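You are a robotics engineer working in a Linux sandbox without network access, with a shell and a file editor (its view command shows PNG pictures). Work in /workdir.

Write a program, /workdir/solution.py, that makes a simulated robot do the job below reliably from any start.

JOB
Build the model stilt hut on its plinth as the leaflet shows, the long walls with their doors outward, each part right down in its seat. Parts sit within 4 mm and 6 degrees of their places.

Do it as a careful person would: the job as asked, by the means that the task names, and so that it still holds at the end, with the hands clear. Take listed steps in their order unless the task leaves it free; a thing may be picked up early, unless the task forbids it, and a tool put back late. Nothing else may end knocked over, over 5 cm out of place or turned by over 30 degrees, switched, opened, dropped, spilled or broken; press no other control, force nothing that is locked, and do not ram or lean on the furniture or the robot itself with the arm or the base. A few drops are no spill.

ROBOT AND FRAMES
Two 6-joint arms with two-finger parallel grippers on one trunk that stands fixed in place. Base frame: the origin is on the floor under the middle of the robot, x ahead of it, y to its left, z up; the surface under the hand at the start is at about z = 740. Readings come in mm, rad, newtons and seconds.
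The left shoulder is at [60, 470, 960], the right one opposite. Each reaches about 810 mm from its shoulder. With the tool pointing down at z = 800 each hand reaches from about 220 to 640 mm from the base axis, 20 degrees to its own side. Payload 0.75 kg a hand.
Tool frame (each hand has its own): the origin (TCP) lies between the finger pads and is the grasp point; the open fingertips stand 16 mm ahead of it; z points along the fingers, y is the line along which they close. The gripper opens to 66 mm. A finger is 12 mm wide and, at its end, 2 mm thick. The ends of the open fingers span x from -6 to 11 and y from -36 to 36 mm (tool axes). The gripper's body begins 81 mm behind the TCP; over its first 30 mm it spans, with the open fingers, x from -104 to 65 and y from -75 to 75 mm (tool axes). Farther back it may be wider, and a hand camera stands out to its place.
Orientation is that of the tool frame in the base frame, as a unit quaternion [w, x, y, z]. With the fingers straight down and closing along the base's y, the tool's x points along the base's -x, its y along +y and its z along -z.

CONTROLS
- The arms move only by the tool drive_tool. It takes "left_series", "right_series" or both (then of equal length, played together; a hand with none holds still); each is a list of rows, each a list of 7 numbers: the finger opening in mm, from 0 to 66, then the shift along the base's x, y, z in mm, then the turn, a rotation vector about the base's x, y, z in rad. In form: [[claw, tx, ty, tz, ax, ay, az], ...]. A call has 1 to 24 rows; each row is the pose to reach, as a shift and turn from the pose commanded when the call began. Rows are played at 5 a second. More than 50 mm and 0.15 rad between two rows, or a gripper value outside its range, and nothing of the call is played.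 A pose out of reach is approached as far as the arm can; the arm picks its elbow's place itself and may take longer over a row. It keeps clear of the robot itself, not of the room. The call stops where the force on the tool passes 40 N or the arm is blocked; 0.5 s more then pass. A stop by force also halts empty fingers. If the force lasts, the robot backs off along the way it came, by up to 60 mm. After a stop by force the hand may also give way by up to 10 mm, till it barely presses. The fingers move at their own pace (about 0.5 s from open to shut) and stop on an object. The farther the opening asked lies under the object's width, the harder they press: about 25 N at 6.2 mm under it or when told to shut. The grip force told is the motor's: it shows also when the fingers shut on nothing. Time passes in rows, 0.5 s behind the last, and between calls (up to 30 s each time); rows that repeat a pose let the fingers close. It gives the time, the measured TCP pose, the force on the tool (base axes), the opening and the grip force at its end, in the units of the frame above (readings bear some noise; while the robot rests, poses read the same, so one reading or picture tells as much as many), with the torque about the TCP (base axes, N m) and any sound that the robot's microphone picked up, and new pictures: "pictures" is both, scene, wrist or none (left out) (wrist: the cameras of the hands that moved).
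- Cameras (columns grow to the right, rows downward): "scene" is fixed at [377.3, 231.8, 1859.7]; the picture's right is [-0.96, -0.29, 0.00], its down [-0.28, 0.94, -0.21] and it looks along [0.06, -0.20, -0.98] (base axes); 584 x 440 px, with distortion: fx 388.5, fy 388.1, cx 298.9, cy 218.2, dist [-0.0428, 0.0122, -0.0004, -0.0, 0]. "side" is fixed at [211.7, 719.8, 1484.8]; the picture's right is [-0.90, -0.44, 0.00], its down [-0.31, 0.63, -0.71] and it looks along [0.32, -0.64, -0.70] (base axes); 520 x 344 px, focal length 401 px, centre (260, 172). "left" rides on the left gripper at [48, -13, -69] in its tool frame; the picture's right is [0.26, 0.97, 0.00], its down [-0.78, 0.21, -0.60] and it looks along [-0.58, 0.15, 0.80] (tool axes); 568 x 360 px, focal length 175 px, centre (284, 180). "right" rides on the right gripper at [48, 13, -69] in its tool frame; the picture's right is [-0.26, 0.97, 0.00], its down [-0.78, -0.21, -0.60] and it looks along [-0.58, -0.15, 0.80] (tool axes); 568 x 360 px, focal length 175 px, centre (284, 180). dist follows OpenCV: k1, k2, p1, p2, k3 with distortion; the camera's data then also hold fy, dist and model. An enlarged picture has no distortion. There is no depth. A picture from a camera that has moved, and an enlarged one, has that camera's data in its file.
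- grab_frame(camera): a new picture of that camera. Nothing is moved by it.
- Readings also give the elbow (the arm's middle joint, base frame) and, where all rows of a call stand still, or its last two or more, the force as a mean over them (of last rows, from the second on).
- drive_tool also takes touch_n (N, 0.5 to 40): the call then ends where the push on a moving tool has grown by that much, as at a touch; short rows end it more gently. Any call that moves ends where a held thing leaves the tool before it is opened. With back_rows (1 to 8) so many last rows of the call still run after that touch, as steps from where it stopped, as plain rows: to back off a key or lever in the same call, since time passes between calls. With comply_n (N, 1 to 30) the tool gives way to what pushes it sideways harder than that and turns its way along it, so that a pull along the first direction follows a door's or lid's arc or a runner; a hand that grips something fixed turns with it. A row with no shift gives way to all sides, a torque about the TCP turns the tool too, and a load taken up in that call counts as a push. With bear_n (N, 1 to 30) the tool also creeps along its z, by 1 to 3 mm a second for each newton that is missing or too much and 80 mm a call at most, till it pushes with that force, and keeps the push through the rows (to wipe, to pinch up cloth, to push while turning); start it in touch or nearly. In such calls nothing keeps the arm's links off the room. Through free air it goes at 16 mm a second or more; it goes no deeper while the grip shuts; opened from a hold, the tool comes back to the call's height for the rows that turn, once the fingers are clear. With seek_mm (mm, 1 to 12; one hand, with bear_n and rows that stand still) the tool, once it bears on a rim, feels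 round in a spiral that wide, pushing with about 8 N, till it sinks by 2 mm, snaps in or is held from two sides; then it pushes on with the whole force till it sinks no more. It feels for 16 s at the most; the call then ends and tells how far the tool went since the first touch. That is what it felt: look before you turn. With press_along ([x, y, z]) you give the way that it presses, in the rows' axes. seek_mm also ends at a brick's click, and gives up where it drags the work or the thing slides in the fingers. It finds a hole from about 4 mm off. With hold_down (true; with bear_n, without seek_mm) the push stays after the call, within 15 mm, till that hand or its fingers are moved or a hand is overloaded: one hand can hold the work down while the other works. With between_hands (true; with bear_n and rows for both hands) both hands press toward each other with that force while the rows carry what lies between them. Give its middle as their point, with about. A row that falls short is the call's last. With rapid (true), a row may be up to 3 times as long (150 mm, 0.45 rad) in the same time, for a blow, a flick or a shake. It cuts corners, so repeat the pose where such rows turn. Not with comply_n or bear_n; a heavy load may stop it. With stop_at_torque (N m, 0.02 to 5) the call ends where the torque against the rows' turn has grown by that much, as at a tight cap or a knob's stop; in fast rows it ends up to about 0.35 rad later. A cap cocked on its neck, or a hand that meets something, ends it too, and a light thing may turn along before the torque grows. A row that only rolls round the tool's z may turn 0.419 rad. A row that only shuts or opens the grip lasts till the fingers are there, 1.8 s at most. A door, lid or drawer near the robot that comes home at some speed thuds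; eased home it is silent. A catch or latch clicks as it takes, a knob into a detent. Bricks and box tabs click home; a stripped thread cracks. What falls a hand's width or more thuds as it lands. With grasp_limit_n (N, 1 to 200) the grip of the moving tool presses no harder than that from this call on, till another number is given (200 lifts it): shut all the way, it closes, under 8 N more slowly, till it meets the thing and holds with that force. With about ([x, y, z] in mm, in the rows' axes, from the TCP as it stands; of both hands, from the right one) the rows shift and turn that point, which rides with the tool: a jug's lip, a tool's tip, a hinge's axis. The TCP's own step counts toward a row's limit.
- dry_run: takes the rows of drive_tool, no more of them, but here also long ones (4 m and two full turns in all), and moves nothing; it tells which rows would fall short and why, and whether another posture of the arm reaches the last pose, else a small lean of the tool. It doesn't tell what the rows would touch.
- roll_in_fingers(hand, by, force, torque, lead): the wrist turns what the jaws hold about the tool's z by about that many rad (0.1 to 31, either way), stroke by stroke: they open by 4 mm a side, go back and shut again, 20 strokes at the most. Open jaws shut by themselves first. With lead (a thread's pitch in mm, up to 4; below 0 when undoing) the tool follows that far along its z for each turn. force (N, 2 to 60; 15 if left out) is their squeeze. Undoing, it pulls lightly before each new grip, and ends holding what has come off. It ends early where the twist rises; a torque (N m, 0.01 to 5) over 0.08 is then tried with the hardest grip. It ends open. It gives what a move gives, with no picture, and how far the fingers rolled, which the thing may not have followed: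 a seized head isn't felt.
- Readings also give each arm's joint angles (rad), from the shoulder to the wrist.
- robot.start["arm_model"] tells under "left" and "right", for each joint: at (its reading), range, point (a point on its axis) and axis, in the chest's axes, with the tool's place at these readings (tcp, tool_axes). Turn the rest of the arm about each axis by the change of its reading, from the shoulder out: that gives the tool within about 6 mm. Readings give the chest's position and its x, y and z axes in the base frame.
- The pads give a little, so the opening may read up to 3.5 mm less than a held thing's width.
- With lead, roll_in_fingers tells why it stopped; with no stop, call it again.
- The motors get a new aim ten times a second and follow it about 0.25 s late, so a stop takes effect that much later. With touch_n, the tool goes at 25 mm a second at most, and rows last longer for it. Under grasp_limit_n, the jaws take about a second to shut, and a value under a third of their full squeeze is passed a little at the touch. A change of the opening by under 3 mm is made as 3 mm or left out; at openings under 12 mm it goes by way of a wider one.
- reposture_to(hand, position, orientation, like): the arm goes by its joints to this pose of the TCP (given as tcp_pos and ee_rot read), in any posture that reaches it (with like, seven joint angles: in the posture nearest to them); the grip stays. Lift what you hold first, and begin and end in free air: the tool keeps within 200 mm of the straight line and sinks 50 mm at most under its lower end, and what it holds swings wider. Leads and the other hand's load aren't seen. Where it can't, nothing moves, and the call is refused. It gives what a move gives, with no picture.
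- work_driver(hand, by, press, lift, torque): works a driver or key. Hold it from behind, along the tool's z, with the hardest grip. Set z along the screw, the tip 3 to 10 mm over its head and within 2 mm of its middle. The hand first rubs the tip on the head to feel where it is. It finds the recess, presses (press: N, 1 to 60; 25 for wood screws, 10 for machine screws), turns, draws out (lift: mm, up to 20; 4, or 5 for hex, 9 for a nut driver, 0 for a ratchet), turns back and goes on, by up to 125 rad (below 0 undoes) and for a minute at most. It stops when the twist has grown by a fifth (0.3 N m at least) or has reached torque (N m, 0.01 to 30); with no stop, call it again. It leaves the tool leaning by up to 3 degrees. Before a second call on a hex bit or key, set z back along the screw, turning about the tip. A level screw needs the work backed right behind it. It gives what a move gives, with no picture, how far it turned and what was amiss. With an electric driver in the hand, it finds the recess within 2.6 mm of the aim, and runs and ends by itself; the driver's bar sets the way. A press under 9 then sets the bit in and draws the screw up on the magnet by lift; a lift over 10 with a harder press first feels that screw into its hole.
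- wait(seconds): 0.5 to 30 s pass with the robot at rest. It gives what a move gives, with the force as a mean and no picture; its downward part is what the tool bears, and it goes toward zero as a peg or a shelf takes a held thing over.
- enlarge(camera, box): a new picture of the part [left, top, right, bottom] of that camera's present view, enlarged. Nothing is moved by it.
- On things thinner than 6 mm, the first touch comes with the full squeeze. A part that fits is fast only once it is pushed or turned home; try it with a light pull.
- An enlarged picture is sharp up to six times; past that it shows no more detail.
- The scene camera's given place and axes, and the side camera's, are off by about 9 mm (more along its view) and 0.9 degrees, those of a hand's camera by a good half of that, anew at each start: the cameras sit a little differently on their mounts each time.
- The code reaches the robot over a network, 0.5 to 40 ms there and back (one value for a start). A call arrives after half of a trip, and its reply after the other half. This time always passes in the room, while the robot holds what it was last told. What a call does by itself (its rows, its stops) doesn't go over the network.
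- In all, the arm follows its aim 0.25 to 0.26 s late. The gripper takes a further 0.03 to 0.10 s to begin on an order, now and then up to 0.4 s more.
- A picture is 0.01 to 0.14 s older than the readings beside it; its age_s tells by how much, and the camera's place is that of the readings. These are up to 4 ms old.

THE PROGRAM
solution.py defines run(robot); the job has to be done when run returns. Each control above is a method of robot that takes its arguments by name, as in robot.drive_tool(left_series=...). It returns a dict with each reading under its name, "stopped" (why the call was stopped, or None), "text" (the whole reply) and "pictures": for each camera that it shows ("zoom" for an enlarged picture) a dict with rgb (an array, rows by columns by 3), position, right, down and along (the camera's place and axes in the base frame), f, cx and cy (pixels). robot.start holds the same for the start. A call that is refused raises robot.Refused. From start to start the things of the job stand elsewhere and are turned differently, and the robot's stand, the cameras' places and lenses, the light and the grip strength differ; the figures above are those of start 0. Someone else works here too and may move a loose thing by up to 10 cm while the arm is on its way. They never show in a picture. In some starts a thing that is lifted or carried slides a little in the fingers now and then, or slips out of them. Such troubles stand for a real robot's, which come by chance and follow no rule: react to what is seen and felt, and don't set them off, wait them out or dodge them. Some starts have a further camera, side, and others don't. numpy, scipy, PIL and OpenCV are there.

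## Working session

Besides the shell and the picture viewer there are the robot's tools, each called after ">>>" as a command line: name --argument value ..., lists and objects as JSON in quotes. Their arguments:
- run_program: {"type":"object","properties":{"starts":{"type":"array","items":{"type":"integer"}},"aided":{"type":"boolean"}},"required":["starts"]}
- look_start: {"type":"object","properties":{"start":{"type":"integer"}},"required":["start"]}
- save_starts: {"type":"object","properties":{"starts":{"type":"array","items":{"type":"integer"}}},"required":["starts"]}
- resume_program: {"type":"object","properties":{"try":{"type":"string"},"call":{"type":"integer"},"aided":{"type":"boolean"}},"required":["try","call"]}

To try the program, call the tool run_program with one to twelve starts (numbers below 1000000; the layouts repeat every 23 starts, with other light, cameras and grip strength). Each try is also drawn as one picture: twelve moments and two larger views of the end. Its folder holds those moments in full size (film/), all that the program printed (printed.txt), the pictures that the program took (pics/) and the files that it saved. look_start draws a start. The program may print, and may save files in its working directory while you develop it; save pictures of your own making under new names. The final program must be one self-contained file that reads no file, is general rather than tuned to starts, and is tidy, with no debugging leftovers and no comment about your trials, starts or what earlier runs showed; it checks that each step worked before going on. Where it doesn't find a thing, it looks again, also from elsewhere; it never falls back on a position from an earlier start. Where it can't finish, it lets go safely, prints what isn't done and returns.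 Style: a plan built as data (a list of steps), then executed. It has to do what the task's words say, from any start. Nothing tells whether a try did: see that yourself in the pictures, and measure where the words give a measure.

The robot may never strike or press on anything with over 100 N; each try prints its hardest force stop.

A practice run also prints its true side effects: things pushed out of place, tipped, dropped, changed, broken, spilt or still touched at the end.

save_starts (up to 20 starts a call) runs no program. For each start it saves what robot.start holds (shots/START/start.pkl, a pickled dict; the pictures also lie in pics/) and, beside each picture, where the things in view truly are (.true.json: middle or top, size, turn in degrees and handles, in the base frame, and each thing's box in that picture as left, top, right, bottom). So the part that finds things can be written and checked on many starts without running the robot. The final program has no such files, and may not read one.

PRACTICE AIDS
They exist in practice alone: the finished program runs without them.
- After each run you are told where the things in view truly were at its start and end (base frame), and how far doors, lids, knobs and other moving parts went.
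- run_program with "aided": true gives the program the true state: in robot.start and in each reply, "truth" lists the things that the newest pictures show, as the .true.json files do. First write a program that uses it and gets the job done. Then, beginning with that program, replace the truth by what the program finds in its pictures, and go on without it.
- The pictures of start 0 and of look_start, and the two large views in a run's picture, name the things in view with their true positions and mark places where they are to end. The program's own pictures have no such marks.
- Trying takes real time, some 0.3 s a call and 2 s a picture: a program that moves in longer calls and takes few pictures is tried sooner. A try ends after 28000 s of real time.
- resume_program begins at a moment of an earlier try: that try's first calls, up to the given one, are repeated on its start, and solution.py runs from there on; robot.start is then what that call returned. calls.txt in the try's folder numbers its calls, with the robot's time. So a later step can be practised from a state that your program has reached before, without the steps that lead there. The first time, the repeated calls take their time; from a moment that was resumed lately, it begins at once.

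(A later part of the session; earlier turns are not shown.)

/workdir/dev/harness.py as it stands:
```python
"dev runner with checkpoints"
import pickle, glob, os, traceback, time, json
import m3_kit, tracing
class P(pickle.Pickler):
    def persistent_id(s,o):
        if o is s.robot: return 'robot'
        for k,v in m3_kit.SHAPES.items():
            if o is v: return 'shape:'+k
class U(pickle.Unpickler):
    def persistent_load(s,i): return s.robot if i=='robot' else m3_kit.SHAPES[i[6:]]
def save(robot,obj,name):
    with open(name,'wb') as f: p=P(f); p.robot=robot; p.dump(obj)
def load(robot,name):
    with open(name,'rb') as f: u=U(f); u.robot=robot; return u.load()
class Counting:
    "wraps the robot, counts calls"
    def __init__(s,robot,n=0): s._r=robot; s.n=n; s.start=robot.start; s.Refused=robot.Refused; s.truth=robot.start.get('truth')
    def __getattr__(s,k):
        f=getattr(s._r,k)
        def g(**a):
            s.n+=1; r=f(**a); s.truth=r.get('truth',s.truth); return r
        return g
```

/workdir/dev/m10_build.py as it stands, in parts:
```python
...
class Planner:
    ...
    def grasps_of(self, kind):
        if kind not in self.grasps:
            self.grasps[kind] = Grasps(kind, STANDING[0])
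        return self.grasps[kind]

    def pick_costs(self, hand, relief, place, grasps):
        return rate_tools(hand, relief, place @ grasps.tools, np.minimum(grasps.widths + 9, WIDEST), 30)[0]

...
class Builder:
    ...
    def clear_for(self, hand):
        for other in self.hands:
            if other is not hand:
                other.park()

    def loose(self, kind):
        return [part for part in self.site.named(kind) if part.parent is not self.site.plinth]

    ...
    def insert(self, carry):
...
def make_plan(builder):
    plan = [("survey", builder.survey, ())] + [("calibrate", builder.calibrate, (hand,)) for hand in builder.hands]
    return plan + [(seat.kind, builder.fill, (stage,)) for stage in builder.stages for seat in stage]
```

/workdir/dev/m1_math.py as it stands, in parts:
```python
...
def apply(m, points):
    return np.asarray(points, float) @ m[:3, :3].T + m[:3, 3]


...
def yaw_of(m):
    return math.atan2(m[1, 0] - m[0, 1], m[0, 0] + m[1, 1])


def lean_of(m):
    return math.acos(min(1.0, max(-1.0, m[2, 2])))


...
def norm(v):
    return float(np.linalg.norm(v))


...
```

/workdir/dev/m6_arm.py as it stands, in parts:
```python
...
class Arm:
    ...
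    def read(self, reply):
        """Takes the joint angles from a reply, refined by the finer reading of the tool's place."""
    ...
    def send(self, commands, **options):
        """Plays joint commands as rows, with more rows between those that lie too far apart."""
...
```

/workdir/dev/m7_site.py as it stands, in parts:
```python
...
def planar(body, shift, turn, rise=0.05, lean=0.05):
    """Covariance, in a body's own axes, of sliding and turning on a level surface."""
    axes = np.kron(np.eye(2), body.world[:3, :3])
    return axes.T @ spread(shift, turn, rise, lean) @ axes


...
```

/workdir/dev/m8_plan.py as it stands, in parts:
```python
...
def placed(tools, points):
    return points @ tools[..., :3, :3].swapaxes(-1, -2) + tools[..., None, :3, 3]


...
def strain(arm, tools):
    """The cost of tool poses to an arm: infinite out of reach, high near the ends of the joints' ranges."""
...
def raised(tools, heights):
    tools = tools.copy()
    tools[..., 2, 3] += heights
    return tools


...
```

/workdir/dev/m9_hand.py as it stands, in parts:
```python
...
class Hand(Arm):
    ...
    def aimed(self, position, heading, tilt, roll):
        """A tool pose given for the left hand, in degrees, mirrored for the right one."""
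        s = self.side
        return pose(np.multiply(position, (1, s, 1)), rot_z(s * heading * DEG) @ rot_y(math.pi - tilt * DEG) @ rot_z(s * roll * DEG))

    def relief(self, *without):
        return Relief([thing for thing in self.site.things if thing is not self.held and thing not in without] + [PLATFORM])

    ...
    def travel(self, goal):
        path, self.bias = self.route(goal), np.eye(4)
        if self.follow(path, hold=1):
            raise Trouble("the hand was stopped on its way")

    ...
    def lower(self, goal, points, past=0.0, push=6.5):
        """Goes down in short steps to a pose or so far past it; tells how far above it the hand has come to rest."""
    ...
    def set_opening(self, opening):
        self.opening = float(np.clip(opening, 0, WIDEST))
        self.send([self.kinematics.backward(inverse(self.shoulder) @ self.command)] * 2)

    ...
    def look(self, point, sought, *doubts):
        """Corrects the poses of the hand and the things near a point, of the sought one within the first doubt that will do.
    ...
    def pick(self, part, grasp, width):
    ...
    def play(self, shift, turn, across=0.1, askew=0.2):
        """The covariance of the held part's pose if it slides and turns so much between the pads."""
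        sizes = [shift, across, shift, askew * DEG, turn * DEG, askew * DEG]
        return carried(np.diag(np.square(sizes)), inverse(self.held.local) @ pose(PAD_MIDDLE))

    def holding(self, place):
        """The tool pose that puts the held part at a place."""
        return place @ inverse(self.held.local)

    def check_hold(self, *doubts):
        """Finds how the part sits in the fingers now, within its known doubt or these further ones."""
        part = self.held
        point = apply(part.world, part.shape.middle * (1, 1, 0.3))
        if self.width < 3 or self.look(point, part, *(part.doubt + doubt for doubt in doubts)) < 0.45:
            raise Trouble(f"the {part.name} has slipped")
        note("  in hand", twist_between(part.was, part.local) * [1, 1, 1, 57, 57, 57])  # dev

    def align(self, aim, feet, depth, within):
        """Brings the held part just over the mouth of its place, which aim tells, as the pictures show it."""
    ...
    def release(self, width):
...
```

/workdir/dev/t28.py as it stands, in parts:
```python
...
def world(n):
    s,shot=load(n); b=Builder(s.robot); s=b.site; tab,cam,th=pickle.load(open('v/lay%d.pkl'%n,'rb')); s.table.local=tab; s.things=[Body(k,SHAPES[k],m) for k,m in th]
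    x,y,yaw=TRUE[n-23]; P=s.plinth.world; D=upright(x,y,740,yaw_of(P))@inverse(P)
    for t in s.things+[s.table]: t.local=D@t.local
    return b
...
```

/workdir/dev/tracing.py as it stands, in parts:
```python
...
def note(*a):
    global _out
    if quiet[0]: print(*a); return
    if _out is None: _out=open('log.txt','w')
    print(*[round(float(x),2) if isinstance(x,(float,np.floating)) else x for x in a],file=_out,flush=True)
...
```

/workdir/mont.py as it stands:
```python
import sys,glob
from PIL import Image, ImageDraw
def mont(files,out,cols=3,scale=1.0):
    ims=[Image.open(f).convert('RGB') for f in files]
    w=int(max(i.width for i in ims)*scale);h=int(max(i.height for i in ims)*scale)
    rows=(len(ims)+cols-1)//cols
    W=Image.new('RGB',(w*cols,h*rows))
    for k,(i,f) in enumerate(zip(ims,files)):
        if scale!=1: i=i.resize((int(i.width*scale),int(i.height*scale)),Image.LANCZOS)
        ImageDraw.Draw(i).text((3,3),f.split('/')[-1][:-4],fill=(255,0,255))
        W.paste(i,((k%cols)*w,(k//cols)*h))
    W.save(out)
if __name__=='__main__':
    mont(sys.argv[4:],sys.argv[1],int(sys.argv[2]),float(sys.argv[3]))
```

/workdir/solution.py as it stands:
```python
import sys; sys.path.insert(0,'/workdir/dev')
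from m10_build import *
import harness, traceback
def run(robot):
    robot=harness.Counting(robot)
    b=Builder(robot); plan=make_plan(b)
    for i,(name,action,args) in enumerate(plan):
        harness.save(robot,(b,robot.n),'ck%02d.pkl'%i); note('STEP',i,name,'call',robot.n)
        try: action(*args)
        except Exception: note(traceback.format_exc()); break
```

View /workdir/start0/pics/000_scene.png

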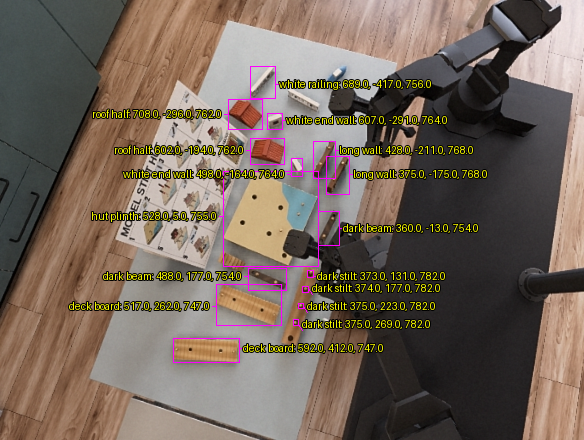

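```bash
cd /workdir; tail -n 6 runs/029_start16/calls.txt | cut -c1-600; echo; tail -n 6 runs/029_start7/calls.txt | cut -c1-600; echo; awk '/STEP 15/,0' runs/029_start7/log.txt | cut -c1-200 | head -30; cat runs/029_start7/printed.txt | tail; grep -v "drive_tool\|enlarge\|grab_frame" runs/029_start16/calls.txt | head; grep -i "stop" runs/029_start*/calls.txt | cut -c1-300 | head
```

```text
671 695.0 s drive_tool
672 695.7 s drive_tool
673 696.4 s drive_tool
674 697.6 s drive_tool
675 699.1 s drive_tool
676 701.7 s drive_tool

658 649.1 s drive_tool
659 649.9 s drive_tool
660 650.6 s drive_tool
661 651.8 s drive_tool
662 653.1 s drive_tool
663 655.4 s drive_tool

STEP 15 railing call 647
== right railing  left cost 3.42 lift 0.0 tilt 32.0 at [ 0.   43.94 40.27] t 637.0
  alone 0.95 [-0.65 -0.38 -0.   -0.    0.01  0.14]
  #90 look t641
  look railing [  0.95 132.2 ] all [  0.91 507.68] bias [0.85 0.4  0.26 0.03 0.2  0.04] sd [0.8  0.82 0.05 0.05 0.05 0.27]
  hover 0.51 11.09
  hover 0.55 4.74
  hover 1.28 -0.92
  alone 0.82 [-0.2   0.34 -0.   -0.    0.01  0.05]
  #91 look t643
  look railing [  0.81 144.12] all [  0.88 498.32] bias [ 0.79  0.07  0.19 -0.13  0.33 -0.07] sd [0.71 0.71 0.05 0.05 0.05 0.27]
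  hover 1.66 2.51
  hover 0.91 -0.17
  lower 3.33 [0.2  0.96 2.01] [-0.05 -0.21 -0.02] [-1.7  0.8  4.1] None
  lower -0.0 [-0.33  1.24 -2.02] [0.06 0.02 0.01] [-4.6  4.6  4.9] None
  gripped 11.0 11.7 [-2.09 -0.    1.02  0.   -0.   -0.  ]
Traceback (most recent call last):
  File "solution.py", line 9, in run
    try: action(*args)
         ~~~~~~^^^^^^^
  File "/workdir/dev/m10_build.py", line 180, in fill
    (self.insert if carry.seat else self.put_down)(carry)
    ~~~~~~~~~~~~~~~~~~~~~~~~~~~~~~~~~~~~~~~~~~~~~~^^^^^^^
  File "/workdir/dev/m10_build.py", line 153, in insert
    place = hand.align(aim, feet, seat.depth, 0.8)
  File "/workdir/dev/m9_hand.py", line 227, in align
    self.travel(self.plain_view(lifted(self, self.holding(raised(aim(), depth)), 16)))
    ~~~~~~~~~~~^^^^^^^^^^^^^^^^^^^^^^^^^^^^^^^^^^^^^^^^^^^^^^^^^^^^^^^^^^^^^^^^^^^^^^^
  File "/workdir/dev/m9_hand.py", line 65, in travel
    raise Trouble("the hand was stopped on its way")
1 1.4 s reposture_to
2 3.2 s reposture_to
```

```bash
cd /workdir; cat > dev/runner.py <<'E'
import sys; sys.path.insert(0,'/workdir/dev')
from m10_build import *
import harness, traceback, os, json
def run(robot):
    cfg=json.load(open('/workdir/dev/cfg.json'))
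    robot=harness.Counting(robot); first=0
    if robot.start['t']>0:
        first=cfg['step']; b,robot.n=harness.load(robot,'/workdir/runs/%s/ck%02d.pkl'%(cfg['run'],first))
    else: b=Builder(robot)
    plan=make_plan(b)
    for i,(name,action,args) in list(enumerate(plan))[first:cfg.get('last',99)]:
        harness.save(robot,(b,robot.n),'ck%02d.pkl'%i); note('STEP',i,name,'call',robot.n)
        try: action(*args)
        except Exception: note(traceback.format_exc()); break
E
python3 - <<'E'
s=open('/workdir/dev/harness.py').read()
s=s.replace("s.truth=r.get('truth',s.truth); return r","s.truth=r.get('truth',s.truth)\n            if r.get('stopped') or 'sound' in r.get('text','') or 'heard' in r.get('text',''): tracing.note('! call',s.n,k,repr(r.get('stopped')),'|',r['text'][:330].replace('\\n',' / '))\n            return r")
open('/workdir/dev/harness.py','w').write(s)
E
echo '{"run":"029_start7","step":15}' > dev/cfg.json; cp dev/runner.py solution.py
```

```text
(no output)
```

>>> resume_program --try "029_start7" --call 647

```text
start 7: the program ran to its end; ended at 656 s after 17 calls; force stops 0; side effects: none; picture: runs/030_start7/film.png
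truly, at the start (base frame, mm): hut plinth middle [492.0, 90.0, 755.0], turned -88.0 degrees; dark stilt middle [339.0, 299.0, 782.0], turned -91.0 degrees; dark stilt middle [338.0, 253.0, 782.0], turned -91.0 degrees; dark stilt middle [337.0, 207.0, 782.0], turned -91.0 degrees; dark stilt middle [336.0, 161.0, 782.0], turned -91.0 degrees; dark beam middle [435.0, 254.0, 754.0], turned -90.0 degrees; deck board middle [613.0, 409.0, 747.0], turned -161.0 degrees; long wall middle [322.0, -176.0, 768.0], turned 96.0 degrees; white end wall middle [452.0, -69.0, 764.0], turned -107.0 degrees; roof half middle [540.0, -147.0, 762.0], turned -83.0 degrees; white railing middle [346.0, -4.0, 756.0], turned 0.0 degrees; dark beam middle [454.0, 306.0, 754.0], turned -103.0 degrees; deck board middle [369.0, 484.0, 747.0], turned 88.0 degrees; long wall middle [277.0, -24.0, 768.0], turned -81.0 degrees; white end wall middle [427.0, -120.0, 764.0], turned -103.0 degrees; roof half middle [559.0, -257.0, 762.0], turned -162.0 degrees
truly, at the end (base frame, mm): hut plinth middle [492.0, 90.0, 755.0], turned -88.0 degrees; dark stilt middle [476.0, 137.0, 784.0], turned 33.0 degrees; dark stilt middle [478.0, 53.0, 784.0], turned 148.0 degrees; dark stilt middle [560.0, 139.0, 784.0], turned -150.0 degrees; dark stilt middle [562.0, 55.0, 784.0], turned -178.0 degrees; dark beam middle [521.0, 54.0, 826.0], turned 92.0 degrees; deck board middle [491.0, 95.0, 833.0], turned 92.0 degrees; long wall middle [546.0, 96.0, 862.0], turned 91.0 degrees; white end wall middle [521.0, 53.0, 858.0], turned -87.0 degrees; roof half middle [540.0, -147.0, 762.0], turned -83.0 degrees; white railing middle [351.0, 11.0, 756.0], turned 1.0 degrees; dark beam middle [518.0, 138.0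, 826.0], turned 92.0 degrees; deck board middle [548.0, 97.0, 833.0], turned 92.0 degrees; long wall middle [493.0, 94.0, 862.0], turned -89.0 degrees; white end wall middle [519.0, 137.0, 858.0], turned -88.0 degrees; roof half middle [559.0, -257.0, 762.0], turned -162.0 degrees
```

```bash
cd /workdir; cat runs/030_start7/log.txt | cut -c1-420; cat runs/030_start7/calls.txt | tail -20
```

```text
STEP 15 railing call 647
== right railing  left cost 3.42 lift 0.0 tilt 32.0 at [ 0.   43.94 40.27] t 637.0
  alone 0.95 [-0.61 -0.38 -0.   -0.    0.01  0.13]
  #1 look t481
  look railing [  0.95 133.28] all [  0.9 515.6] bias [0.78 0.32 0.38 0.02 0.2  0.05] sd [0.8  0.82 0.05 0.05 0.05 0.27]
  hover 0.64 10.89
  hover 0.53 6.61
  hover 0.44 2.84
  hover 0.7 -0.66
  alone 0.85 [-0.24  0.15 -0.    0.    0.02 -0.05]
  #2 look t483
  look railing [  0.84 144.32] all [  0.9  496.36] bias [ 0.65  0.21  0.17 -0.01  0.31 -0.1 ] sd [0.71 0.71 0.05 0.05 0.05 0.27]
  hover 1.13 3.18
  hover 0.55 -0.07
  lower 3.43 [0.3  0.98 1.88] [-0.04  0.18  0.25] [-3.5  4.8  4. ] None
  lower -0.0 [ 0.25  0.8  -1.39] [-0.06  0.21  0.23] [-3.8  4.7  5.3] None
  gripped 11.0 11.7 [-1.26 -0.    0.93 -0.    0.   -0.  ]
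! call 664 drive_tool 'stopped in row 6 (left hand): the held thing left the tool; the commanded pose is now the measured one' | t: 656.0 / left_tcp_pos: [352.8, 49.4, 869.4] / left_ee_rot: [0.213, 0.709, -0.648, 0.178] / left_contact_force: [-3.0, 2.9, -0.6] / left_torque: [-0.15, -0.17, 0.16] / left_grip_width: 0.0 / left_finger_force: 22.8 / left_joint angles: [0.813, 0.445, 0.0, 1.716, 0.658, 0.677, 2.014] / left
Traceback (most recent call last):
  File "solution.py", line 13, in run
    try: action(*args)
         ~~~~~~^^^^^^^
  File "/workdir/dev/m10_build.py", line 180, in fill
    (self.insert if carry.seat else self.put_down)(carry)
    ~~~~~~~~~~~~~~~~~~~~~~~~~~~~~~~~~~~~~~~~~~~~~~^^^^^^^
  File "/workdir/dev/m10_build.py", line 153, in insert
    place = hand.align(aim, feet, seat.depth, 0.8)
  File "/workdir/dev/m9_hand.py", line 227, in align
    self.travel(self.plain_view(lifted(self, self.holding(raised(aim(), depth)), 16)))
    ~~~~~~~~~~~^^^^^^^^^^^^^^^^^^^^^^^^^^^^^^^^^^^^^^^^^^^^^^^^^^^^^^^^^^^^^^^^^^^^^^^
  File "/workdir/dev/m9_hand.py", line 65, in travel
    raise Trouble("the hand was stopped on its way")
m9_hand.Trouble: the hand was stopped on its way

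645 637.0 s drive_tool
646 637.0 s grab_frame
647 637.0 s enlarge
648 642.8 s drive_tool
649 644.8 s drive_tool
650 644.8 s grab_frame
651 644.8 s enlarge
652 645.8 s drive_tool
653 646.5 s drive_tool
654 647.3 s drive_tool
655 648.0 s drive_tool
656 648.0 s grab_frame
657 648.1 s enlarge
658 649.0 s drive_tool
659 649.7 s drive_tool
660 650.5 s drive_tool
661 651.2 s drive_tool
662 652.4 s drive_tool
663 653.7 s drive_tool
664 656.0 s drive_tool
```

```bash
cd /workdir; for r in 029_start7 029_start16; do grep -E "^==|in hand" runs/$r/log.txt | awk '/^==/{printf "\n%s",$0;next}{gsub(/ +/," ");sub(/in hand/,"");printf " %s",$0}END{print ""}' | sed -e 's/cost [0-9.]* //' -e 's/  */ /g' | cut -c1-210; done; python3 - <<'E'
import json,glob
f=glob.glob('/workdir/shots/0/pics/*scene.true.json')+glob.glob('/workdir/shots/0/*scene.true.json')
print(open(f[0]).read()[:700])
E
```

```text
== back right stilt left lift 0.0 tilt 23.0 at [-0.91 0.91 45.6 ] t 54.8 [-0.22 0.39 -0.14 0.5 0.27 0.01] [-0.19 0.35 -0.18 0.43 0.26 0.02] [-0.56 0.77 -0.06 1.3 1.04 0.03] [-0.58 0.79 -0.01 1.29 1.08 0.04]
== back left stilt left lift 0.0 tilt 23.0 at [-0.91 0.91 45.6 ] t 143.7 [-0.1 -0.01 -0.09 -0.02 0.12 0.01] [-0.09 -0.02 -0.11 -0.01 0.14 0.01] [-0.58 0.56 -0.25 0.95 1.01 0.03] [-0.6 0.6 -0.23 1.06 1.12 0.03]
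== front right stilt left lift 0.0 tilt 12.0 at [ 0.28 -0.08 45.18] t 190.7 [-0.18 -0.16 -0.32 -0.1 0.15 -0.01] [-0.14 -0.16 -0.42 -0.06 0.13 -0.02] [-2.5 0.59 -0.9 1.07 3.93 -0.01] [-2.49 0.61 -0.98 1.14 4.14 
== front left stilt left lift 0.0 tilt 12.0 at [-1.81 -3.13 44.2 ] t 242.5 [-0.02 0.24 -0.04 0.2 0.18 0. ] [-0.02 0.25 -0.09 0.23 0.18 0. ]
== right beam left lift 0.0 tilt 23.0 at [ 0. -4.97 16.96] t 282.6 [-0.1 0.14 -0.29 -0.04 -0.04 -0.19] [-0.09 0.18 -0.29 0.04 -0.04 -0.17]
== left beam left lift 0.0 tilt 12.0 at [ 0. -3.62 17.4 ] t 324.9 [-0.07 -0.42 -0.12 0.28 -0.13 -0.35] [-0.09 -0.45 -0.06 0.22 -0.15 -0.37]
== back deck board left lift 0.0 tilt 23.0 at [15.57 0. 16.96] t 367.9 [-0.29 0.05 0.32 0.01 -0.17 0.05] [-0.29 0.03 0.38 0.12 -0.11 0.08]
== front deck board left lift 7.61 tilt 12.0 at [ 0.29 0. 18.38] t 412.3 [ 0.48 0.02 0.29 -0.18 0.13 0.01] [ 0.48 0.03 0.3 -0.12 0.09 -0.01]
== back long wall left lift 0.0 tilt 40.0 at [14.61 0. 51.78] t 448.1 [ 0.31 -0.2 0.61 -0.02 -0.15 0.15] [ 0.36 -0.17 0.6 0.02 -0.17 0.15]
== front long wall left lift 0.0 tilt 12.0 at [ 0.29 0. 42.98] t 481.1 [ 0.12 0.27 0.4 0.94 -0.15 0.03] [ 0.11 0.26 0.43 0.93 -0.17 0.04]
== right end wall left lift 0.0 tilt 32.0 at [ 0. 2.54 57.46] t 514.8 [ 0.44 -1.01 -0.28 -0.52 -0.57 -0.5 ] [ 0.45 -1.08 -0.34 -0.49 -0.6 -0.55]
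== left end wall RELAY right lift 0.0 tilt 0.0 at [ 0. 2. 27.] t 92.8 [-0.11 0.01 -0.07 -0.11 0.2 0.03] [-0.11 0.02 -0.12 -0.1 0.23 0.08]
== left end wall left lift 0.0 tilt 12.0 at [ 0. -0.29 51.18] t 561.2 [ 0.23 -1.54 -0.21 -0.39 -0.43 -0.23] [ 0.25 -1.64 -0.34 -0.38 -0.42 -0.29]
== right railing left lift 0.0 tilt 32.0 at [ 0. 43.94 40.27] t 637.0

== back left stilt left lift 0.0 tilt 32.0 at [-1.27 2.2 45.46] t 55.0 [ 0.29 0.04 -0.06 0.05 -0.21 -0.01] [ 0.34 -0.03 -0.13 0.03 -0.21 0.01]
== front left stilt left lift 0.0 tilt 12.0 at [ 0.25 -0.15 45.18] t 131.1 [-0.18 0.1 -0.27 0.02 0.05 -0. ] [-0.12 0.11 -0.34 0.07 0.06 -0.01]
== back right stilt left lift 0.0 tilt 23.0 at [-1.11 0.64 45.6 ] t 172.3 [ 0.2 0.16 0.04 0.24 -0.07 0.01] [ 0.24 0.16 0.03 0.3 -0.01 0.01]
== front right stilt left lift 0.0 tilt 12.0 at [-1.81 -3.13 44.2 ] t 210.6 [ 0.14 0. -0.27 0.05 -0.15 -0.01] [ 0.19 -0.01 -0.53 0.08 -0.18 -0.02]
== left beam left lift 0.0 tilt 12.0 at [ 0. -13.12 17.4 ] t 250.1 [ 0.07 0.11 0.28 0.26 -0.09 0.05] [ 0.08 0.14 0.32 0.33 -0.11 0.07]
== right beam left lift 0.0 tilt 23.0 at [ 0. 23.97 16.96] t 290.2 [-0.27 -0.19 -0.24 -0.3 0.16 -0.47] [-0.27 -0.22 -0.25 -0.41 0.19 -0.4 ]
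== back deck board left lift 0.0 tilt 40.0 at [17.27 0. 15.16] t 325.2 [-0.05 0.19 -0.04 -0.25 -0.05 0.02] [ 0.01 0.18 -0.04 -0.45 0.05 0.03]
== front deck board left lift 7.86 tilt 12.0 at [-3.62 0. 17.4 ] t 371.7 [-0.03 -0.22 -0.06 0.25 0.01 -0.32] [ 0.02 -0.24 -0.04 0.3 0.09 -0.32]
== back long wall right lift 0.0 tilt 12.0 at [ 0.29 0. 28.98] t 91.4 [ 1.1 -0.44 -0.25 -0.74 -0.84 -0.64] [ 0.99 -0.45 -0.29 -0.73 -0.7 -0.59]
== front long wall right lift 0.0 tilt 23.0 at [ 4.97 0. 27.56] t 447.6 [-3.98 0.03 -5.77 -0.08 0.09 0.23] [-4.03 0.02 -5.87 -0.08 -0. 0.21]
== left end wall right lift 0.0 tilt 32.0 at [ 0. 2.54 57.46] t 493.4 [ 0.81 -2.18 -0.51 -3.17 -0.73 0.85] [ 0.83 -2.2 -0.49 -3.22 -0.73 0.92]
== right end wall right lift 0.0 tilt 12.0 at [ 0. -0.29 51.18] t 540.9 [ 0.89 -0.12 0.42 0.28 -0.91 0.03] [ 0.88 -0.13 0.47 0.25 -0.88 0.07]
== left railing right lift 0.0 tilt 40.0 at [ 0. -44.67 39.26] t 586.9 [-0.2 -2.32 -2.91 -3.85 0.21 0.12] [-0.16 -2.75 -3.27 -4.49 0.12 0.12] [ 0.02 -3.27 -3.1 -5.25 -0.05 0.05] [ 0.13 -3.3 -3.06 -5.31 -0.19 0.
== right railing right lift 0.0 tilt 0.0 at [ 0. 2. 41.3] t 642.5 [ 0.04 -0.42 0.34 -0.74 -0.46 -0.15] [ 0.02 -0.45 0.56 -0.8 -0.49 -0.14]
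== left roof half right lift 0.0 tilt 32.0 at [ 0. 5.94 16.17] t 681.7
{"time_s": 0.0, "things": [{"name": "hut plinth", "centre": [528.0, 5.0, 755.0], "size": [220.0, 205.0, 31.0], "yaw": -97.0, "tilt": 0, "foot_top_z": [740.0, 771.0], "box": [223, 171, 318, 266]}, {"name": "dark stilt", "centre": [375.0, 269.0, 782.0], "size": [14.0, 14.0, 77.0], "yaw": -91.0, "tilt": 0, "foot_top_z": [744.0, 821.0], "box": [293, 319, 298, 325]}, {"name": "dark stilt", "centre": [375.0, 223.0, 782.0], "size": [14.0, 14.0, 77.0], "yaw": -91.0, "tilt": 0, "foot_top_z": [744.0, 821.0], "box": [298, 303, 303, 308]}, {"name": "dark stilt", "centre": [374.0, 177.0, 782.0], "size": [14.0, 14.0, 77.0], "yaw": -91.0, "tilt": 0, "foot_top_z": [744.0, 821.0], "box": [302, 286, 308, 292]
```

```bash
cd /workdir; cat > dev/x1.py <<'E'
import sys; sys.path.insert(0,'/workdir/dev')
from m10_build import *
import harness, traceback
def run(robot):
    robot=harness.Counting(robot); b=Builder(robot)
    for name,action,args in make_plan(b)[:3]: action(*args)
    harness.save(robot,(b,robot.n),'ck03.pkl')
    tests=[('railing',1,0,1.0),('railing',1,22,2.0),('railing',1,40,0),('deck',0,50,0),('deck',0,35,0),('beam',1,38,0),('wall',0,22,0),('roof',0,0,0)]
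    for kind,axis,lever,soft in tests:
      try:
        g=b.planner.grasps_of(kind); best=(np.inf,)
        touch=placed(g.tools,np.array([[2.,0,12]]))[:,0]
        for part in b.loose(kind):
            for h in b.hands:
                c=b.planner.pick_costs(h,h.relief(part),part.world,g)+abs(abs(touch[:,axis])-lever)/2+(g.widths>50)*(kind=='roof')*9+0.3*g.costs
                if c.min()<best[0]: best=(c.min(),h,part,c.argmin())
        _,h,part,i=best; note('==',kind,h.name,'touch',touch[i],'tilt',lean_of(-g.tools[i])/DEG,'w',g.widths[i],'cost',g.costs[i])
        place=part.world; b.clear_for(h); h.pick(part,g.tools[i],g.widths[i]); part.was=part.local
        note('  force',h.reply[h.name+'_finger_force'])
        h.check_hold(h.play(1,4)); here=h.hand.world
        robot.wait(seconds=10); h.check_hold(h.play(1,4))
        h.travel(h.aimed((400,200,950),-30,20,0)); h.travel(here); h.check_hold(h.play(1,4))
        h.align(lambda:place,np.zeros((1,3)),0,2.5)
        if soft:
            h.send([h.commanded]*5,grasp_limit_n=soft); note('  force soft',h.reply[h.name+'_finger_force'],h.width); h.check_hold(h.play(1,4))
        note('  rests',h.lower(h.holding(place),apply(part.local,np.zeros((1,3))),4 if soft else 1.5)); 
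        if soft: note('  force soft',h.reply[h.name+'_finger_force'],h.width); h.check_hold(h.play(3,4)); h.send([h.commanded],grasp_limit_n=200)
        h.release(g.widths[i]); part.local=place; h.look(apply(part.world,part.shape.middle),part,planar(part,3,3))
      except Exception:
        note(traceback.format_exc()[-200:]); h.held=None; part.parent=None; b.site.things.remove(part); h.set_opening(60)
E
cp dev/x1.py solution.py
```

```text
(no output)
```

>>> run_program --starts '[7,4]'

```text
start 7: the program ran to its end; ended at 475 s after 400 calls; force stops 0; side effects: none; picture: runs/031_start7/film.png
truly, at the start (base frame, mm): hut plinth middle [492.0, 90.0, 755.0], turned -88.0 degrees; dark stilt middle [339.0, 299.0, 782.0], turned -91.0 degrees; dark stilt middle [338.0, 253.0, 782.0], turned -91.0 degrees; dark stilt middle [337.0, 207.0, 782.0], turned -91.0 degrees; dark stilt middle [336.0, 161.0, 782.0], turned -91.0 degrees; dark beam middle [435.0, 254.0, 754.0], turned -90.0 degrees; deck board middle [613.0, 409.0, 747.0], turned -161.0 degrees; long wall middle [322.0, -176.0, 768.0], turned 96.0 degrees; white end wall middle [452.0, -69.0, 764.0], turned -107.0 degrees; roof half middle [540.0, -147.0, 762.0], turned -83.0 degrees; white railing middle [346.0, -4.0, 756.0], turned 0.0 degrees; dark beam middle [454.0, 306.0, 754.0], turned -103.0 degrees; deck board middle [369.0, 484.0, 747.0], turned 88.0 degrees; long wall middle [277.0, -24.0, 768.0], turned -81.0 degrees; white end wall middle [427.0, -120.0, 764.0], turned -103.0 degrees; roof half middle [559.0, -257.0, 762.0], turned -162.0 degrees
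truly, at the end (base frame, mm): hut plinth middle [492.0, 90.0, 755.0], turned -88.0 degrees; dark stilt middle [339.0, 299.0, 782.0], turned -91.0 degrees; dark stilt middle [334.0, 256.0, 783.0], turned -90.0 degrees; dark stilt middle [337.0, 207.0, 782.0], turned -91.0 degrees; dark stilt middle [336.0, 161.0, 782.0], turned -91.0 degrees; dark beam middle [435.0, 254.0, 754.0], turned -90.0 degrees; deck board middle [613.0, 409.0, 747.0], turned -161.0 degrees; long wall middle [323.0, -175.0, 768.0], turned 97.0 degrees; white end wall middle [452.0, -69.0, 764.0], turned -107.0 degrees; roof half middle [540.0, -147.0, 762.0], turned -83.0 degrees; white railing middle [346.0, -3.0, 756.0], turned 0.0 degrees; dark beam middle [451.0, 304.0, 754.0], turned -103.0 degrees; deck board middle [370.0, 483.0, 747.0], turned 89.0 degrees; long wall middle [277.0, -24.0, 768.0], turned -81.0 degrees; white end wall middle [427.0, -120.0, 764.0], turned -103.0 degrees; roof half middle [561.0, -257.0, 762.0], turned -162.0 degrees

start 4: the program ran to its end; ended at 491 s after 405 calls; force stops 0; side effects: none; picture: runs/031_start4/film.png
truly, at the start (base frame, mm): hut plinth middle [522.0, 49.0, 755.0], turned -85.0 degrees; dark stilt middle [347.0, 284.0, 782.0], turned -94.0 degrees; dark stilt middle [344.0, 238.0, 782.0], turned -94.0 degrees; dark stilt middle [341.0, 192.0, 782.0], turned -94.0 degrees; dark stilt middle [338.0, 146.0, 782.0], turned -94.0 degrees; dark beam middle [562.0, 225.0, 754.0], turned 75.0 degrees; deck board middle [496.0, 537.0, 747.0], turned 170.0 degrees; long wall middle [390.0, -206.0, 768.0], turned 89.0 degrees; white end wall middle [365.0, -49.0, 764.0], turned -156.0 degrees; roof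 half middle [581.0, -177.0, 762.0], turned 93.0 degrees; white railing middle [326.0, -232.0, 756.0], turned -19.0 degrees; dark beam middle [694.0, 356.0, 754.0], turned 132.0 degrees; deck board middle [481.0, 399.0, 747.0], turned -5.0 degrees; long wall middle [427.0, -170.0, 768.0], turned -87.0 degrees; white end wall middle [476.0, -260.0, 764.0], turned 26.0 degrees; roof half middle [613.0, -284.0, 762.0], turned -95.0 degrees
truly, at the end (base frame, mm): hut plinth middle [522.0, 49.0, 755.0], turned -85.0 degrees; dark stilt middle [347.0, 284.0, 782.0], turned -94.0 degrees; dark stilt middle [346.0, 237.0, 783.0], turned -94.0 degrees; dark stilt middle [341.0, 192.0, 782.0], turned -94.0 degrees; dark stilt middle [338.0, 146.0, 782.0], turned -94.0 degrees; dark beam middle [562.0, 224.0, 754.0], turned 77.0 degrees; deck board middle [497.0, 537.0, 747.0], turned 170.0 degrees; long wall middle [393.0, -203.0, 768.0], turned 89.0 degrees; white end wall middle [365.0, -49.0, 764.0], turned -156.0 degrees; roof half middle [581.0, -177.0, 762.0], turned 93.0 degrees; white railing middle [323.0, -231.0, 756.0], turned -19.0 degrees; dark beam middle [694.0, 356.0, 754.0], turned 132.0 degrees; deck board middle [481.0, 399.0, 747.0], turned -5.0 degrees; long wall middle [427.0, -170.0, 768.0], turned -87.0 degrees; white end wall middle [476.0, -260.0, 764.0], turned 26.0 degrees; roof half middle [616.0, -283.0, 762.0], turned -95.0 degrees
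```

```bash
cd /workdir; for r in 031_start7 031_start4; do grep -E "^==|in hand|force|rests|^!|Trouble" runs/$r/log.txt | awk '/^==/{printf "\n%s",$0;next}{gsub(/ +/," ");sub(/in hand/,"");printf " %s",$0}END{print ""}' | sed -e 's/  */ /g' | cut -c1-460; done
```

```text
== railing right touch [ 0. 0. 29.3] tilt 0.0 w 11.7 cost 1.33 force 28.8 [-0.41 -0.29 -0.65 -0.64 0.37 0.39] [-0.43 -0.21 -1.09 -0.55 0.34 0.37] [-0.42 -0.16 -1.18 -0.43 0.28 0.31] [-0.35 -0.1 -1.29 -0.32 0.17 0.32] [-0.38 -0.07 -1.27 -0.24 0.21 0.26] force soft 2.8 11.8 [-0.33 0.13 -1.38 0.18 0.17 0.2 ] rests -4.38 force soft 2.7 11.8 [-0.29 0.37 2.75 -0.09 0.11 0.11]
== railing right touch [ 0. 22.11 31.98] tilt 51.0 w 11.7 cost 1.8 force 29.2 [ 0.27 0.13 -0.05 0.21 -0.59 0.07] [ 0.26 0.1 -0.07 0.18 -0.64 0.08] [ 0.12 1.85 -1.44 3.38 -0.46 -0.02] [ 0.09 1.87 -1.44 3.39 -0.4 -0.01] [ 0.08 1.84 -1.43 3.4 -0.4 -0.01] force soft 3.6 11.8 [ 0.08 1.75 -1.39 3.36 -0.42 -0.06] rests -4.57 force soft 3.1 12.2 [ 0.14 1.33 3.28 2.99 -0.52 -0.09]
== railing right touch [ 0. 39.56 30.8 ] tilt 23.0 w 11.7 cost 2.56 force 29.6 [ 0.21 -0.25 -0.47 -0.12 0.11 0.46] [ 0.33 -0.07 -0.85 0.14 0.01 0.58] [ 0.47 -0.27 -0.8 -0.17 -0.06 0.76] [ 0.58 -0.18 -1.07 -0.09 -0.1 0.91] [ 0.65 -0.1 -1.24 0.01 -0.14 1.01] rests -0.54
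== deck left touch [50.43 0. 7.25] tilt 40.0 w 56.3 cost 2.84 force 28.9 [-0.31 -0.11 0.06 0. -0.04 0.26] [-0.32 -0.11 0.04 -0.02 -0.05 0.27] [-0.76 -0.07 4.47 0.03 5.22 0.24] [-0.75 -0.08 4.54 0.02 5.29 0.25] [-0.75 -0.09 4.56 0.02 5.31 0.25] rests -0.67
== deck left touch [-34.37 0. 7.25] tilt 40.0 w 56.3 cost 1.82 force 28.8 [-0.34 -0.73 -0.08 0.27 0.06 -1.44] [-0.37 -0.72 -0.13 0.42 0.03 -1.46] [-0.36 -0.7 -0.18 0.51 0.07 -1.44] [-0.38 -0.68 -0.2 0.59 0.1 -1.42] [-0.38 -0.69 -0.18 0.64 0.11 -1.43] rests -0.35
== beam left touch [ 0. -38. 5.2] tilt 0.0 w 17.9 cost 1.34 force 28.7 [ 0.52 -0.09 0.17 0.2 1.04 -0.68] raise Trouble(f"the {part.name} has slipped") m9_hand.Trouble: the beam has slipped
== wall right touch [22. 0. 38.8] tilt 0.0 w 14.1 cost 0.83 force 29.3 [-0.33 -0.28 -0.1 -0.39 0.19 0.06] [-0.34 -0.25 -0.09 -0.36 0.2 0.1 ] [ 1.03 -0.17 -1.08 -0.24 -1.88 0.12] [ 1. -0.15 -1.14 -0.21 -1.85 0.13] [ 0.97 -0.14 -1.17 -0.19 -1.84 0.12] rests 0.72
== roof right touch [ 0. 0. 39.1] tilt 0.0 w 13.6 cost 0.97 force 29.2 [ 0.05 0.67 -0.58 1.14 -0.02 -0.07] [ 0.03 0.58 -0.62 1.1 -0.02 -0.07] [ 0.06 0.52 -0.61 1.06 -0.04 -0.08] [ 0.06 0.5 -0.61 1.05 -0.04 -0.07] [ 0.06 0.48 -0.61 1.03 -0.02 -0.07] rests -0.02

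== railing right touch [ 0. 0. 29.3] tilt 0.0 w 11.7 cost 1.33 force 28.0 [ 0.32 0.63 -0.15 1.62 -0.34 0.25] [ 0.36 0.7 -0.13 1.87 -0.41 0.13] [ 0.19 0.28 -0.8 0.72 -0.22 0.2 ] [ 0.15 0.34 -1.04 0.72 -0.23 0.24] [ 0.16 0.39 -1.15 0.72 -0.28 0.23] force soft 3.1 11.8 [ 0.16 0.48 -1.28 0.76 -0.29 0.23] rests -3.79 force soft 2.8 12.0 [ 0.19 1.01 2.05 1.79 -0.36 0.2 ]
== railing right touch [ 0. 21.88 31.42] tilt 46.0 w 11.7 cost 1.67 force 28.3 [ 0.07 0.33 -0.23 0.94 -0.16 0.27] [ 0.12 0.23 -0.19 0.73 -0.3 0.23] [ 0.1 0.19 -0.11 0.48 -0.31 0.19] [ 0.07 0.25 -0.22 0.56 -0.29 0.15] [ 0.09 0.2 -0.12 0.41 -0.3 0.14] force soft 3.3 11.6 [ 0.13 0.15 -0.04 0.38 -0.31 0.15] rests -3.96 force soft 2.8 12.0 [ 0.05 -0.23 4.13 -0.27 -0.23 0.16]
== railing right touch [ 0. 40.12 31.16] tilt 32.0 w 11.7 cost 2.57 force 28.1 [ 0.04 -0.25 0.04 -0.87 0.12 0.05] [-0. -0.37 0.09 -1.4 0.22 0.12] [-0.04 -0.61 0.42 -2.18 0.29 0.16] [-0.04 -0.6 0.33 -2.22 0.33 0.21] [-0.06 -0.6 0.29 -2.29 0.37 0.23] rests -1.07
== deck left touch [50.43 0. 7.25] tilt 40.0 w 56.3 cost 2.84 force 27.6 [-0.28 0.51 0.21 -0.03 0.12 -0.56] [-0.29 0.52 0.14 -0.08 0.05 -0.57] [-0.31 0.5 0.12 -0.09 -0.03 -0.56] [-0.3 0.49 0.11 -0.11 -0.04 -0.56] [-0.29 0.48 0.15 -0.12 -0.04 -0.56] rests -0.86
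== deck left touch [-33.92 0. 7.06] tilt 32.0 w 56.3 cost 1.82 force 27.9 [ 0.04 0.11 -0.04 -0.18 -0.27 0.22] [ 0.02 0.11 -0.08 -0.24 -0.24 0.22] [-0.02 0.09 -0.05 -0.27 -0.21 0.21] [-0.03 0.1 -0.08 -0.29 -0.21 0.22] [-0.02 0.11 -0.06 -0.29 -0.19 0.21] rests -0.02
== beam left touch [ 0. -38.83 6.22] tilt 12.0 w 17.9 cost 1.35 force 27.8 [ 1.37 -0.68 -0.85 -1.09 -1.17 -1.22] [ 1.21 -0.69 -0.68 -1.19 -1.21 -1.11] [ 1.13 -0.73 -0.67 -1.25 -1.24 -0.99] [ 1.13 -0.69 -0.64 -1.21 -1.25 -0.97] [ 1.14 -0.68 -0.64 -1.21 -1.25 -0.94] rests 0.04
== wall right touch [-22. 0. 38.8] tilt 0.0 w 14.1 cost 0.82 force 28.4 [-0.02 -0.71 -0.36 -0.68 0.05 -0.62] [-0.04 -0.68 -0.32 -0.65 0.04 -0.59] [-0.06 -0.65 -0.35 -0.63 0.07 -0.55] [-0.06 -0.6 -0.37 -0.63 0.07 -0.48] [-0.06 -0.61 -0.35 -0.63 0.09 -0.49] rests -0.45
== roof right touch [ 0. 0. 39.1] tilt 0.0 w 13.6 cost 0.97 force 28.0 [-0.29 0.02 -0.13 0.23 -0.36 -0.09] [-0.3 0. -0.1 0.25 -0.35 -0.13] [-0.33 -0.01 -0.1 0.27 -0.33 -0.14] [-0.33 -0.02 -0.09 0.28 -0.32 -0.15] [-0.33 -0.02 -0.08 0.28 -0.31 -0.14] rests -0.75
```

```bash
cd /workdir; grep -A12 "== beam" runs/031_start7/log.txt | tail -3; awk '/== beam/,/== wall/' runs/031_start7/log.txt | grep -E "alone|look|#" | cut -c1-120; cat > dev/t30.py <<'E'
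"offline: why can't a part be picked (in the order of the leaflet)"
import sys; sys.path.insert(0,'/workdir/dev')
from t28 import *
def one(n):
    b=world(n); out=[]
    order=[st[0].kind for st in b.stages[:-2]]+['boat','stairs','flag']
    for kind in order:
        g=b.planner.grasps_of(kind)
        for part in b.loose(kind):
            rel=b.hands[0].relief(part)
            c=[(b.planner.pick_costs(h,rel,part.world,g)+g.costs).min() for h in b.hands]
            if min(c)>4.5:
                free=[(np.maximum(strain(h,part.world@g.tools),strain(h,raised(part.world@g.tools,30)))+g.costs).min() for h in b.hands]
                blame=[]
                if np.isfinite(min(free)):
                  for t in b.site.things:
                    if t is not part and norm(t.world[:2,3]-part.world[:2,3])<350:
                        r2=b.hands[0].relief(part,t); c2=min((b.planner.pick_costs(h,r2,part.world,g)+g.costs).min() for h in b.hands)
                        if c2<min(c)-1: blame.append((t.name,round(c2,1)))
                out.append('%d %s (%d,%d,%d) cost %.1f free %.1f %s'%(n-23,kind,*part.world[:2,3],yaw_of(part.world)/DEG,min(c),min(free),blame))
        for part in b.loose(kind): b.site.things.remove(part)
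    return '\n'.join(out)
if __name__=='__main__':
    ns=[int(a)+23 for a in sys.argv[1:]] or range(23,46)
    with mp.Pool(2) as p:
        for r in p.imap(one,ns):
            if r: print(r,flush=True)
E
time python3 dev/t30.py 2>&1 | sed 's/np.float64//g'
```

```text
  hover 0.24 14.21
  hover 0.24 6.68
  hover 0.88 2.95
  alone 0.8 [ 0.13 -0.22 -0.   -0.   -0.   -0.3 ]
  #60 look t277
  look beam [  0.8  320.88] all [  0.84 838.36] bias [ 1.15  0.14  0.31  0.13 -0.03  0.03] sd [0.71 0.72 0.05 0.05 0.05 
  alone 0.77 [-0.28 -0.01 -0.01  0.    0.    0.09]
  #61 look t279
  look beam [  0.77 302.52] all [  0.81 811.4 ] bias [ 1.13  0.19  0.13  0.11 -0.06 -0.06] sd [0.66 0.73 0.05 0.05 0.05 
  alone 0.97 [ 0.52 -0.1   0.15  0.23  1.06 -0.68]
  #62 look t284
  look beam [  0.97 306.72] all [  0.8 620.6] bias [ 0.8  -0.02  0.56  0.21 -0.13 -0.02] sd [0.07 0.21 0.22 0.6  0.29 0.
  alone 0.4 [ -0.31  -1.53 -10.05  -9.86   0.14  -0.1 ]
  #63 look t291
  look beam [  0.4  329.48] all [  0.49 667.96] bias [ 0.69  1.29 -1.61  0.18 -0.31  0.31] sd [0.08 0.38 0.43 0.91 0.3  
0 railing (692,-418,160) cost inf free inf []
1 stairs (637,0,8) cost inf free inf []
3 beam (271,209,5) cost inf free 0.5 []
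5 stairs (704,326,150) cost inf free inf []
10 stairs (704,222,-159) cost inf free inf []
11 beam (742,290,37) cost inf free inf []
11 stairs (629,140,-60) cost inf free inf []
14 roof (663,-326,89) cost inf free 0.7 [('leaflet', (0.7))]
15 stairs (663,124,162) cost inf free inf []
17 beam (268,262,1) cost inf free 0.6 []
19 stairs (675,193,-177) cost inf free inf []
real	0m28.164s
user	0m47.973s
sys	0m2.216s
```

```bash
cd /workdir; python3 mont.py v/a.jpg 1 1.0 runs/031_start7/fits/062_look.jpg runs/031_start7/fits/063_look.jpg
```

```text
(no output)
```

View /workdir/v/a.jpg

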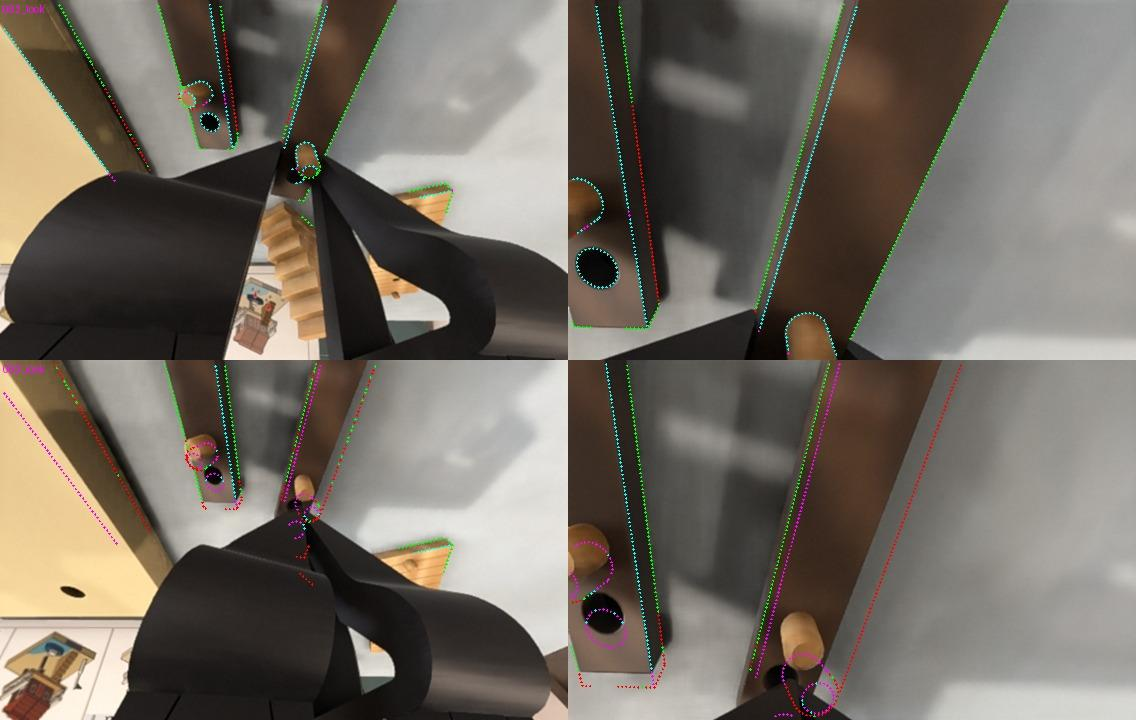

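```bash
cd /workdir; awk '/== railing/,/== deck/' runs/031_start4/log.txt | grep -E "look railing|force" | cut -c1-130 | head -12; ls runs/031_start7/pics | sed -n '200,204p'; python3 - <<'E'
import json,glob
fs=sorted(glob.glob('/workdir/runs/031_start7/pics/*left.json'))
for f in fs:
    d=json.load(open(f)); n=int(f.split('/')[-1].split('_')[0])
    if f in fs[-12:]: print(f[-14:],{k:d[k] for k in d if k in('position','along','age_s')})
E
grep -n wait runs/031_start7/calls.txt
```

```text
  look railing [  0.96 156.  ] all [  0.95 365.88] bias [ 0.2   0.1  -0.51  0.25  0.07 -0.03] sd [0.91 0.99 0.05 0.05 0.05 0.29]
  look railing [  0.93 170.08] all [  0.94 324.28] bias [ 0.15  0.03 -0.44  0.3   0.06 -0.02] sd [0.79 0.82 0.05 0.05 0.05 0.28]
  force 28.0
  look railing [  0.83 141.32] all [  0.87 330.6 ] bias [ 0.16  0.01 -0.15  0.32  0.08 -0.02] sd [0.14 0.6  0.7  1.24 0.26 0.24]
  look railing [  0.82 143.2 ] all [  0.82 336.52] bias [-0.02  0.31 -1.56  0.46  0.14 -0.08] sd [0.12 0.57 0.7  1.17 0.22 0.21]
  look railing [  0.82 140.2 ] all [  0.89 329.  ] bias [ 0.1  -0.51 -0.35  0.19  0.04  0.06] sd [0.12 0.63 0.72 1.28 0.21 0.21]
  look railing [  0.84 140.32] all [  0.88 329.84] bias [-0.06 -0.19 -0.28  0.15  0.03  0.02] sd [0.12 0.5  0.6  1.02 0.21 0.2 ]
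  look railing [  0.89 140.64] all [  0.92 308.8 ] bias [-0.02 -0.27 -0.21  0.2   0.09  0.01] sd [0.1  0.43 0.53 0.88 0.18 0.17]
  force soft 3.1 11.8
  look railing [  0.9  139.28] all [  0.92 292.04] bias [-0.04 -0.13 -0.02  0.19  0.13  0.01] sd [0.11 0.58 0.65 1.17 0.19 0.19]
  force soft 2.8 12.0
  look railing [  0.88 146.24] all [  0.91 280.04] bias [-0.03 -0.18  0.28  0.19  0.15  0.01] sd [0.11 0.53 0.66 1.1  0.19 0.19]
274_left.png
275_zoom.json
275_zoom.png
279_left.json
279_left.png
/274_left.json {'position': [392.6, 474.3, 879.8], 'along': [-0.1547, -0.1288, -0.9795], 'age_s': 0.029}
/279_left.json {'position': [391.6, 473.4, 863.1], 'along': [-0.1499, -0.1309, -0.98], 'age_s': 0.014}
/289_left.json {'position': [391.9, 473.5, 862.0], 'along': [-0.1546, -0.1215, -0.9805], 'age_s': 0.041}
/293_left.json {'position': [391.1, 473.1, 863.2], 'along': [-0.1542, -0.1217, -0.9805], 'age_s': 0.043}
/297_left.json {'position': [391.1, 474.5, 862.6], 'along': [-0.1558, -0.1299, -0.9792], 'age_s': 0.042}
/300_left.json {'position': [392.7, 473.4, 858.7], 'along': [-0.1516, -0.1273, -0.9802], 'age_s': 0.016}
/305_left.json {'position': [390.2, 471.6, 847.4], 'along': [-0.1555, -0.1159, -0.981], 'age_s': 0.014}
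/316_left.json {'position': [392.1, 473.5, 864.8], 'along': [-0.149, -0.1233, -0.9811], 'age_s': 0.041}
/319_left.json {'position': [443.3, 299.6, 876.8], 'along': [0.5603, 0.0301, -0.8278], 'age_s': 0.02}
/324_left.json {'position': [446.5, 297.9, 863.0], 'along': [0.5698, 0.031, -0.8212], 'age_s': 0.021}
/336_left.json {'position': [448.6, 295.9, 846.7], 'along': [0.5618, 0.0349, -0.8265], 'age_s': 0.018}
/339_left.json {'position': [450.1, 295.3, 849.9], 'along': [0.5675, 0.0327, -0.8227], 'age_s': 0.027}
68:68 121.5 s wait
118:118 170.9 s wait
167:167 223.3 s wait
215:215 275.4 s wait
262:262 330.2 s wait
306:306 379.5 s wait
331:331 411.7 s wait
373:373 455.1 s wait
```

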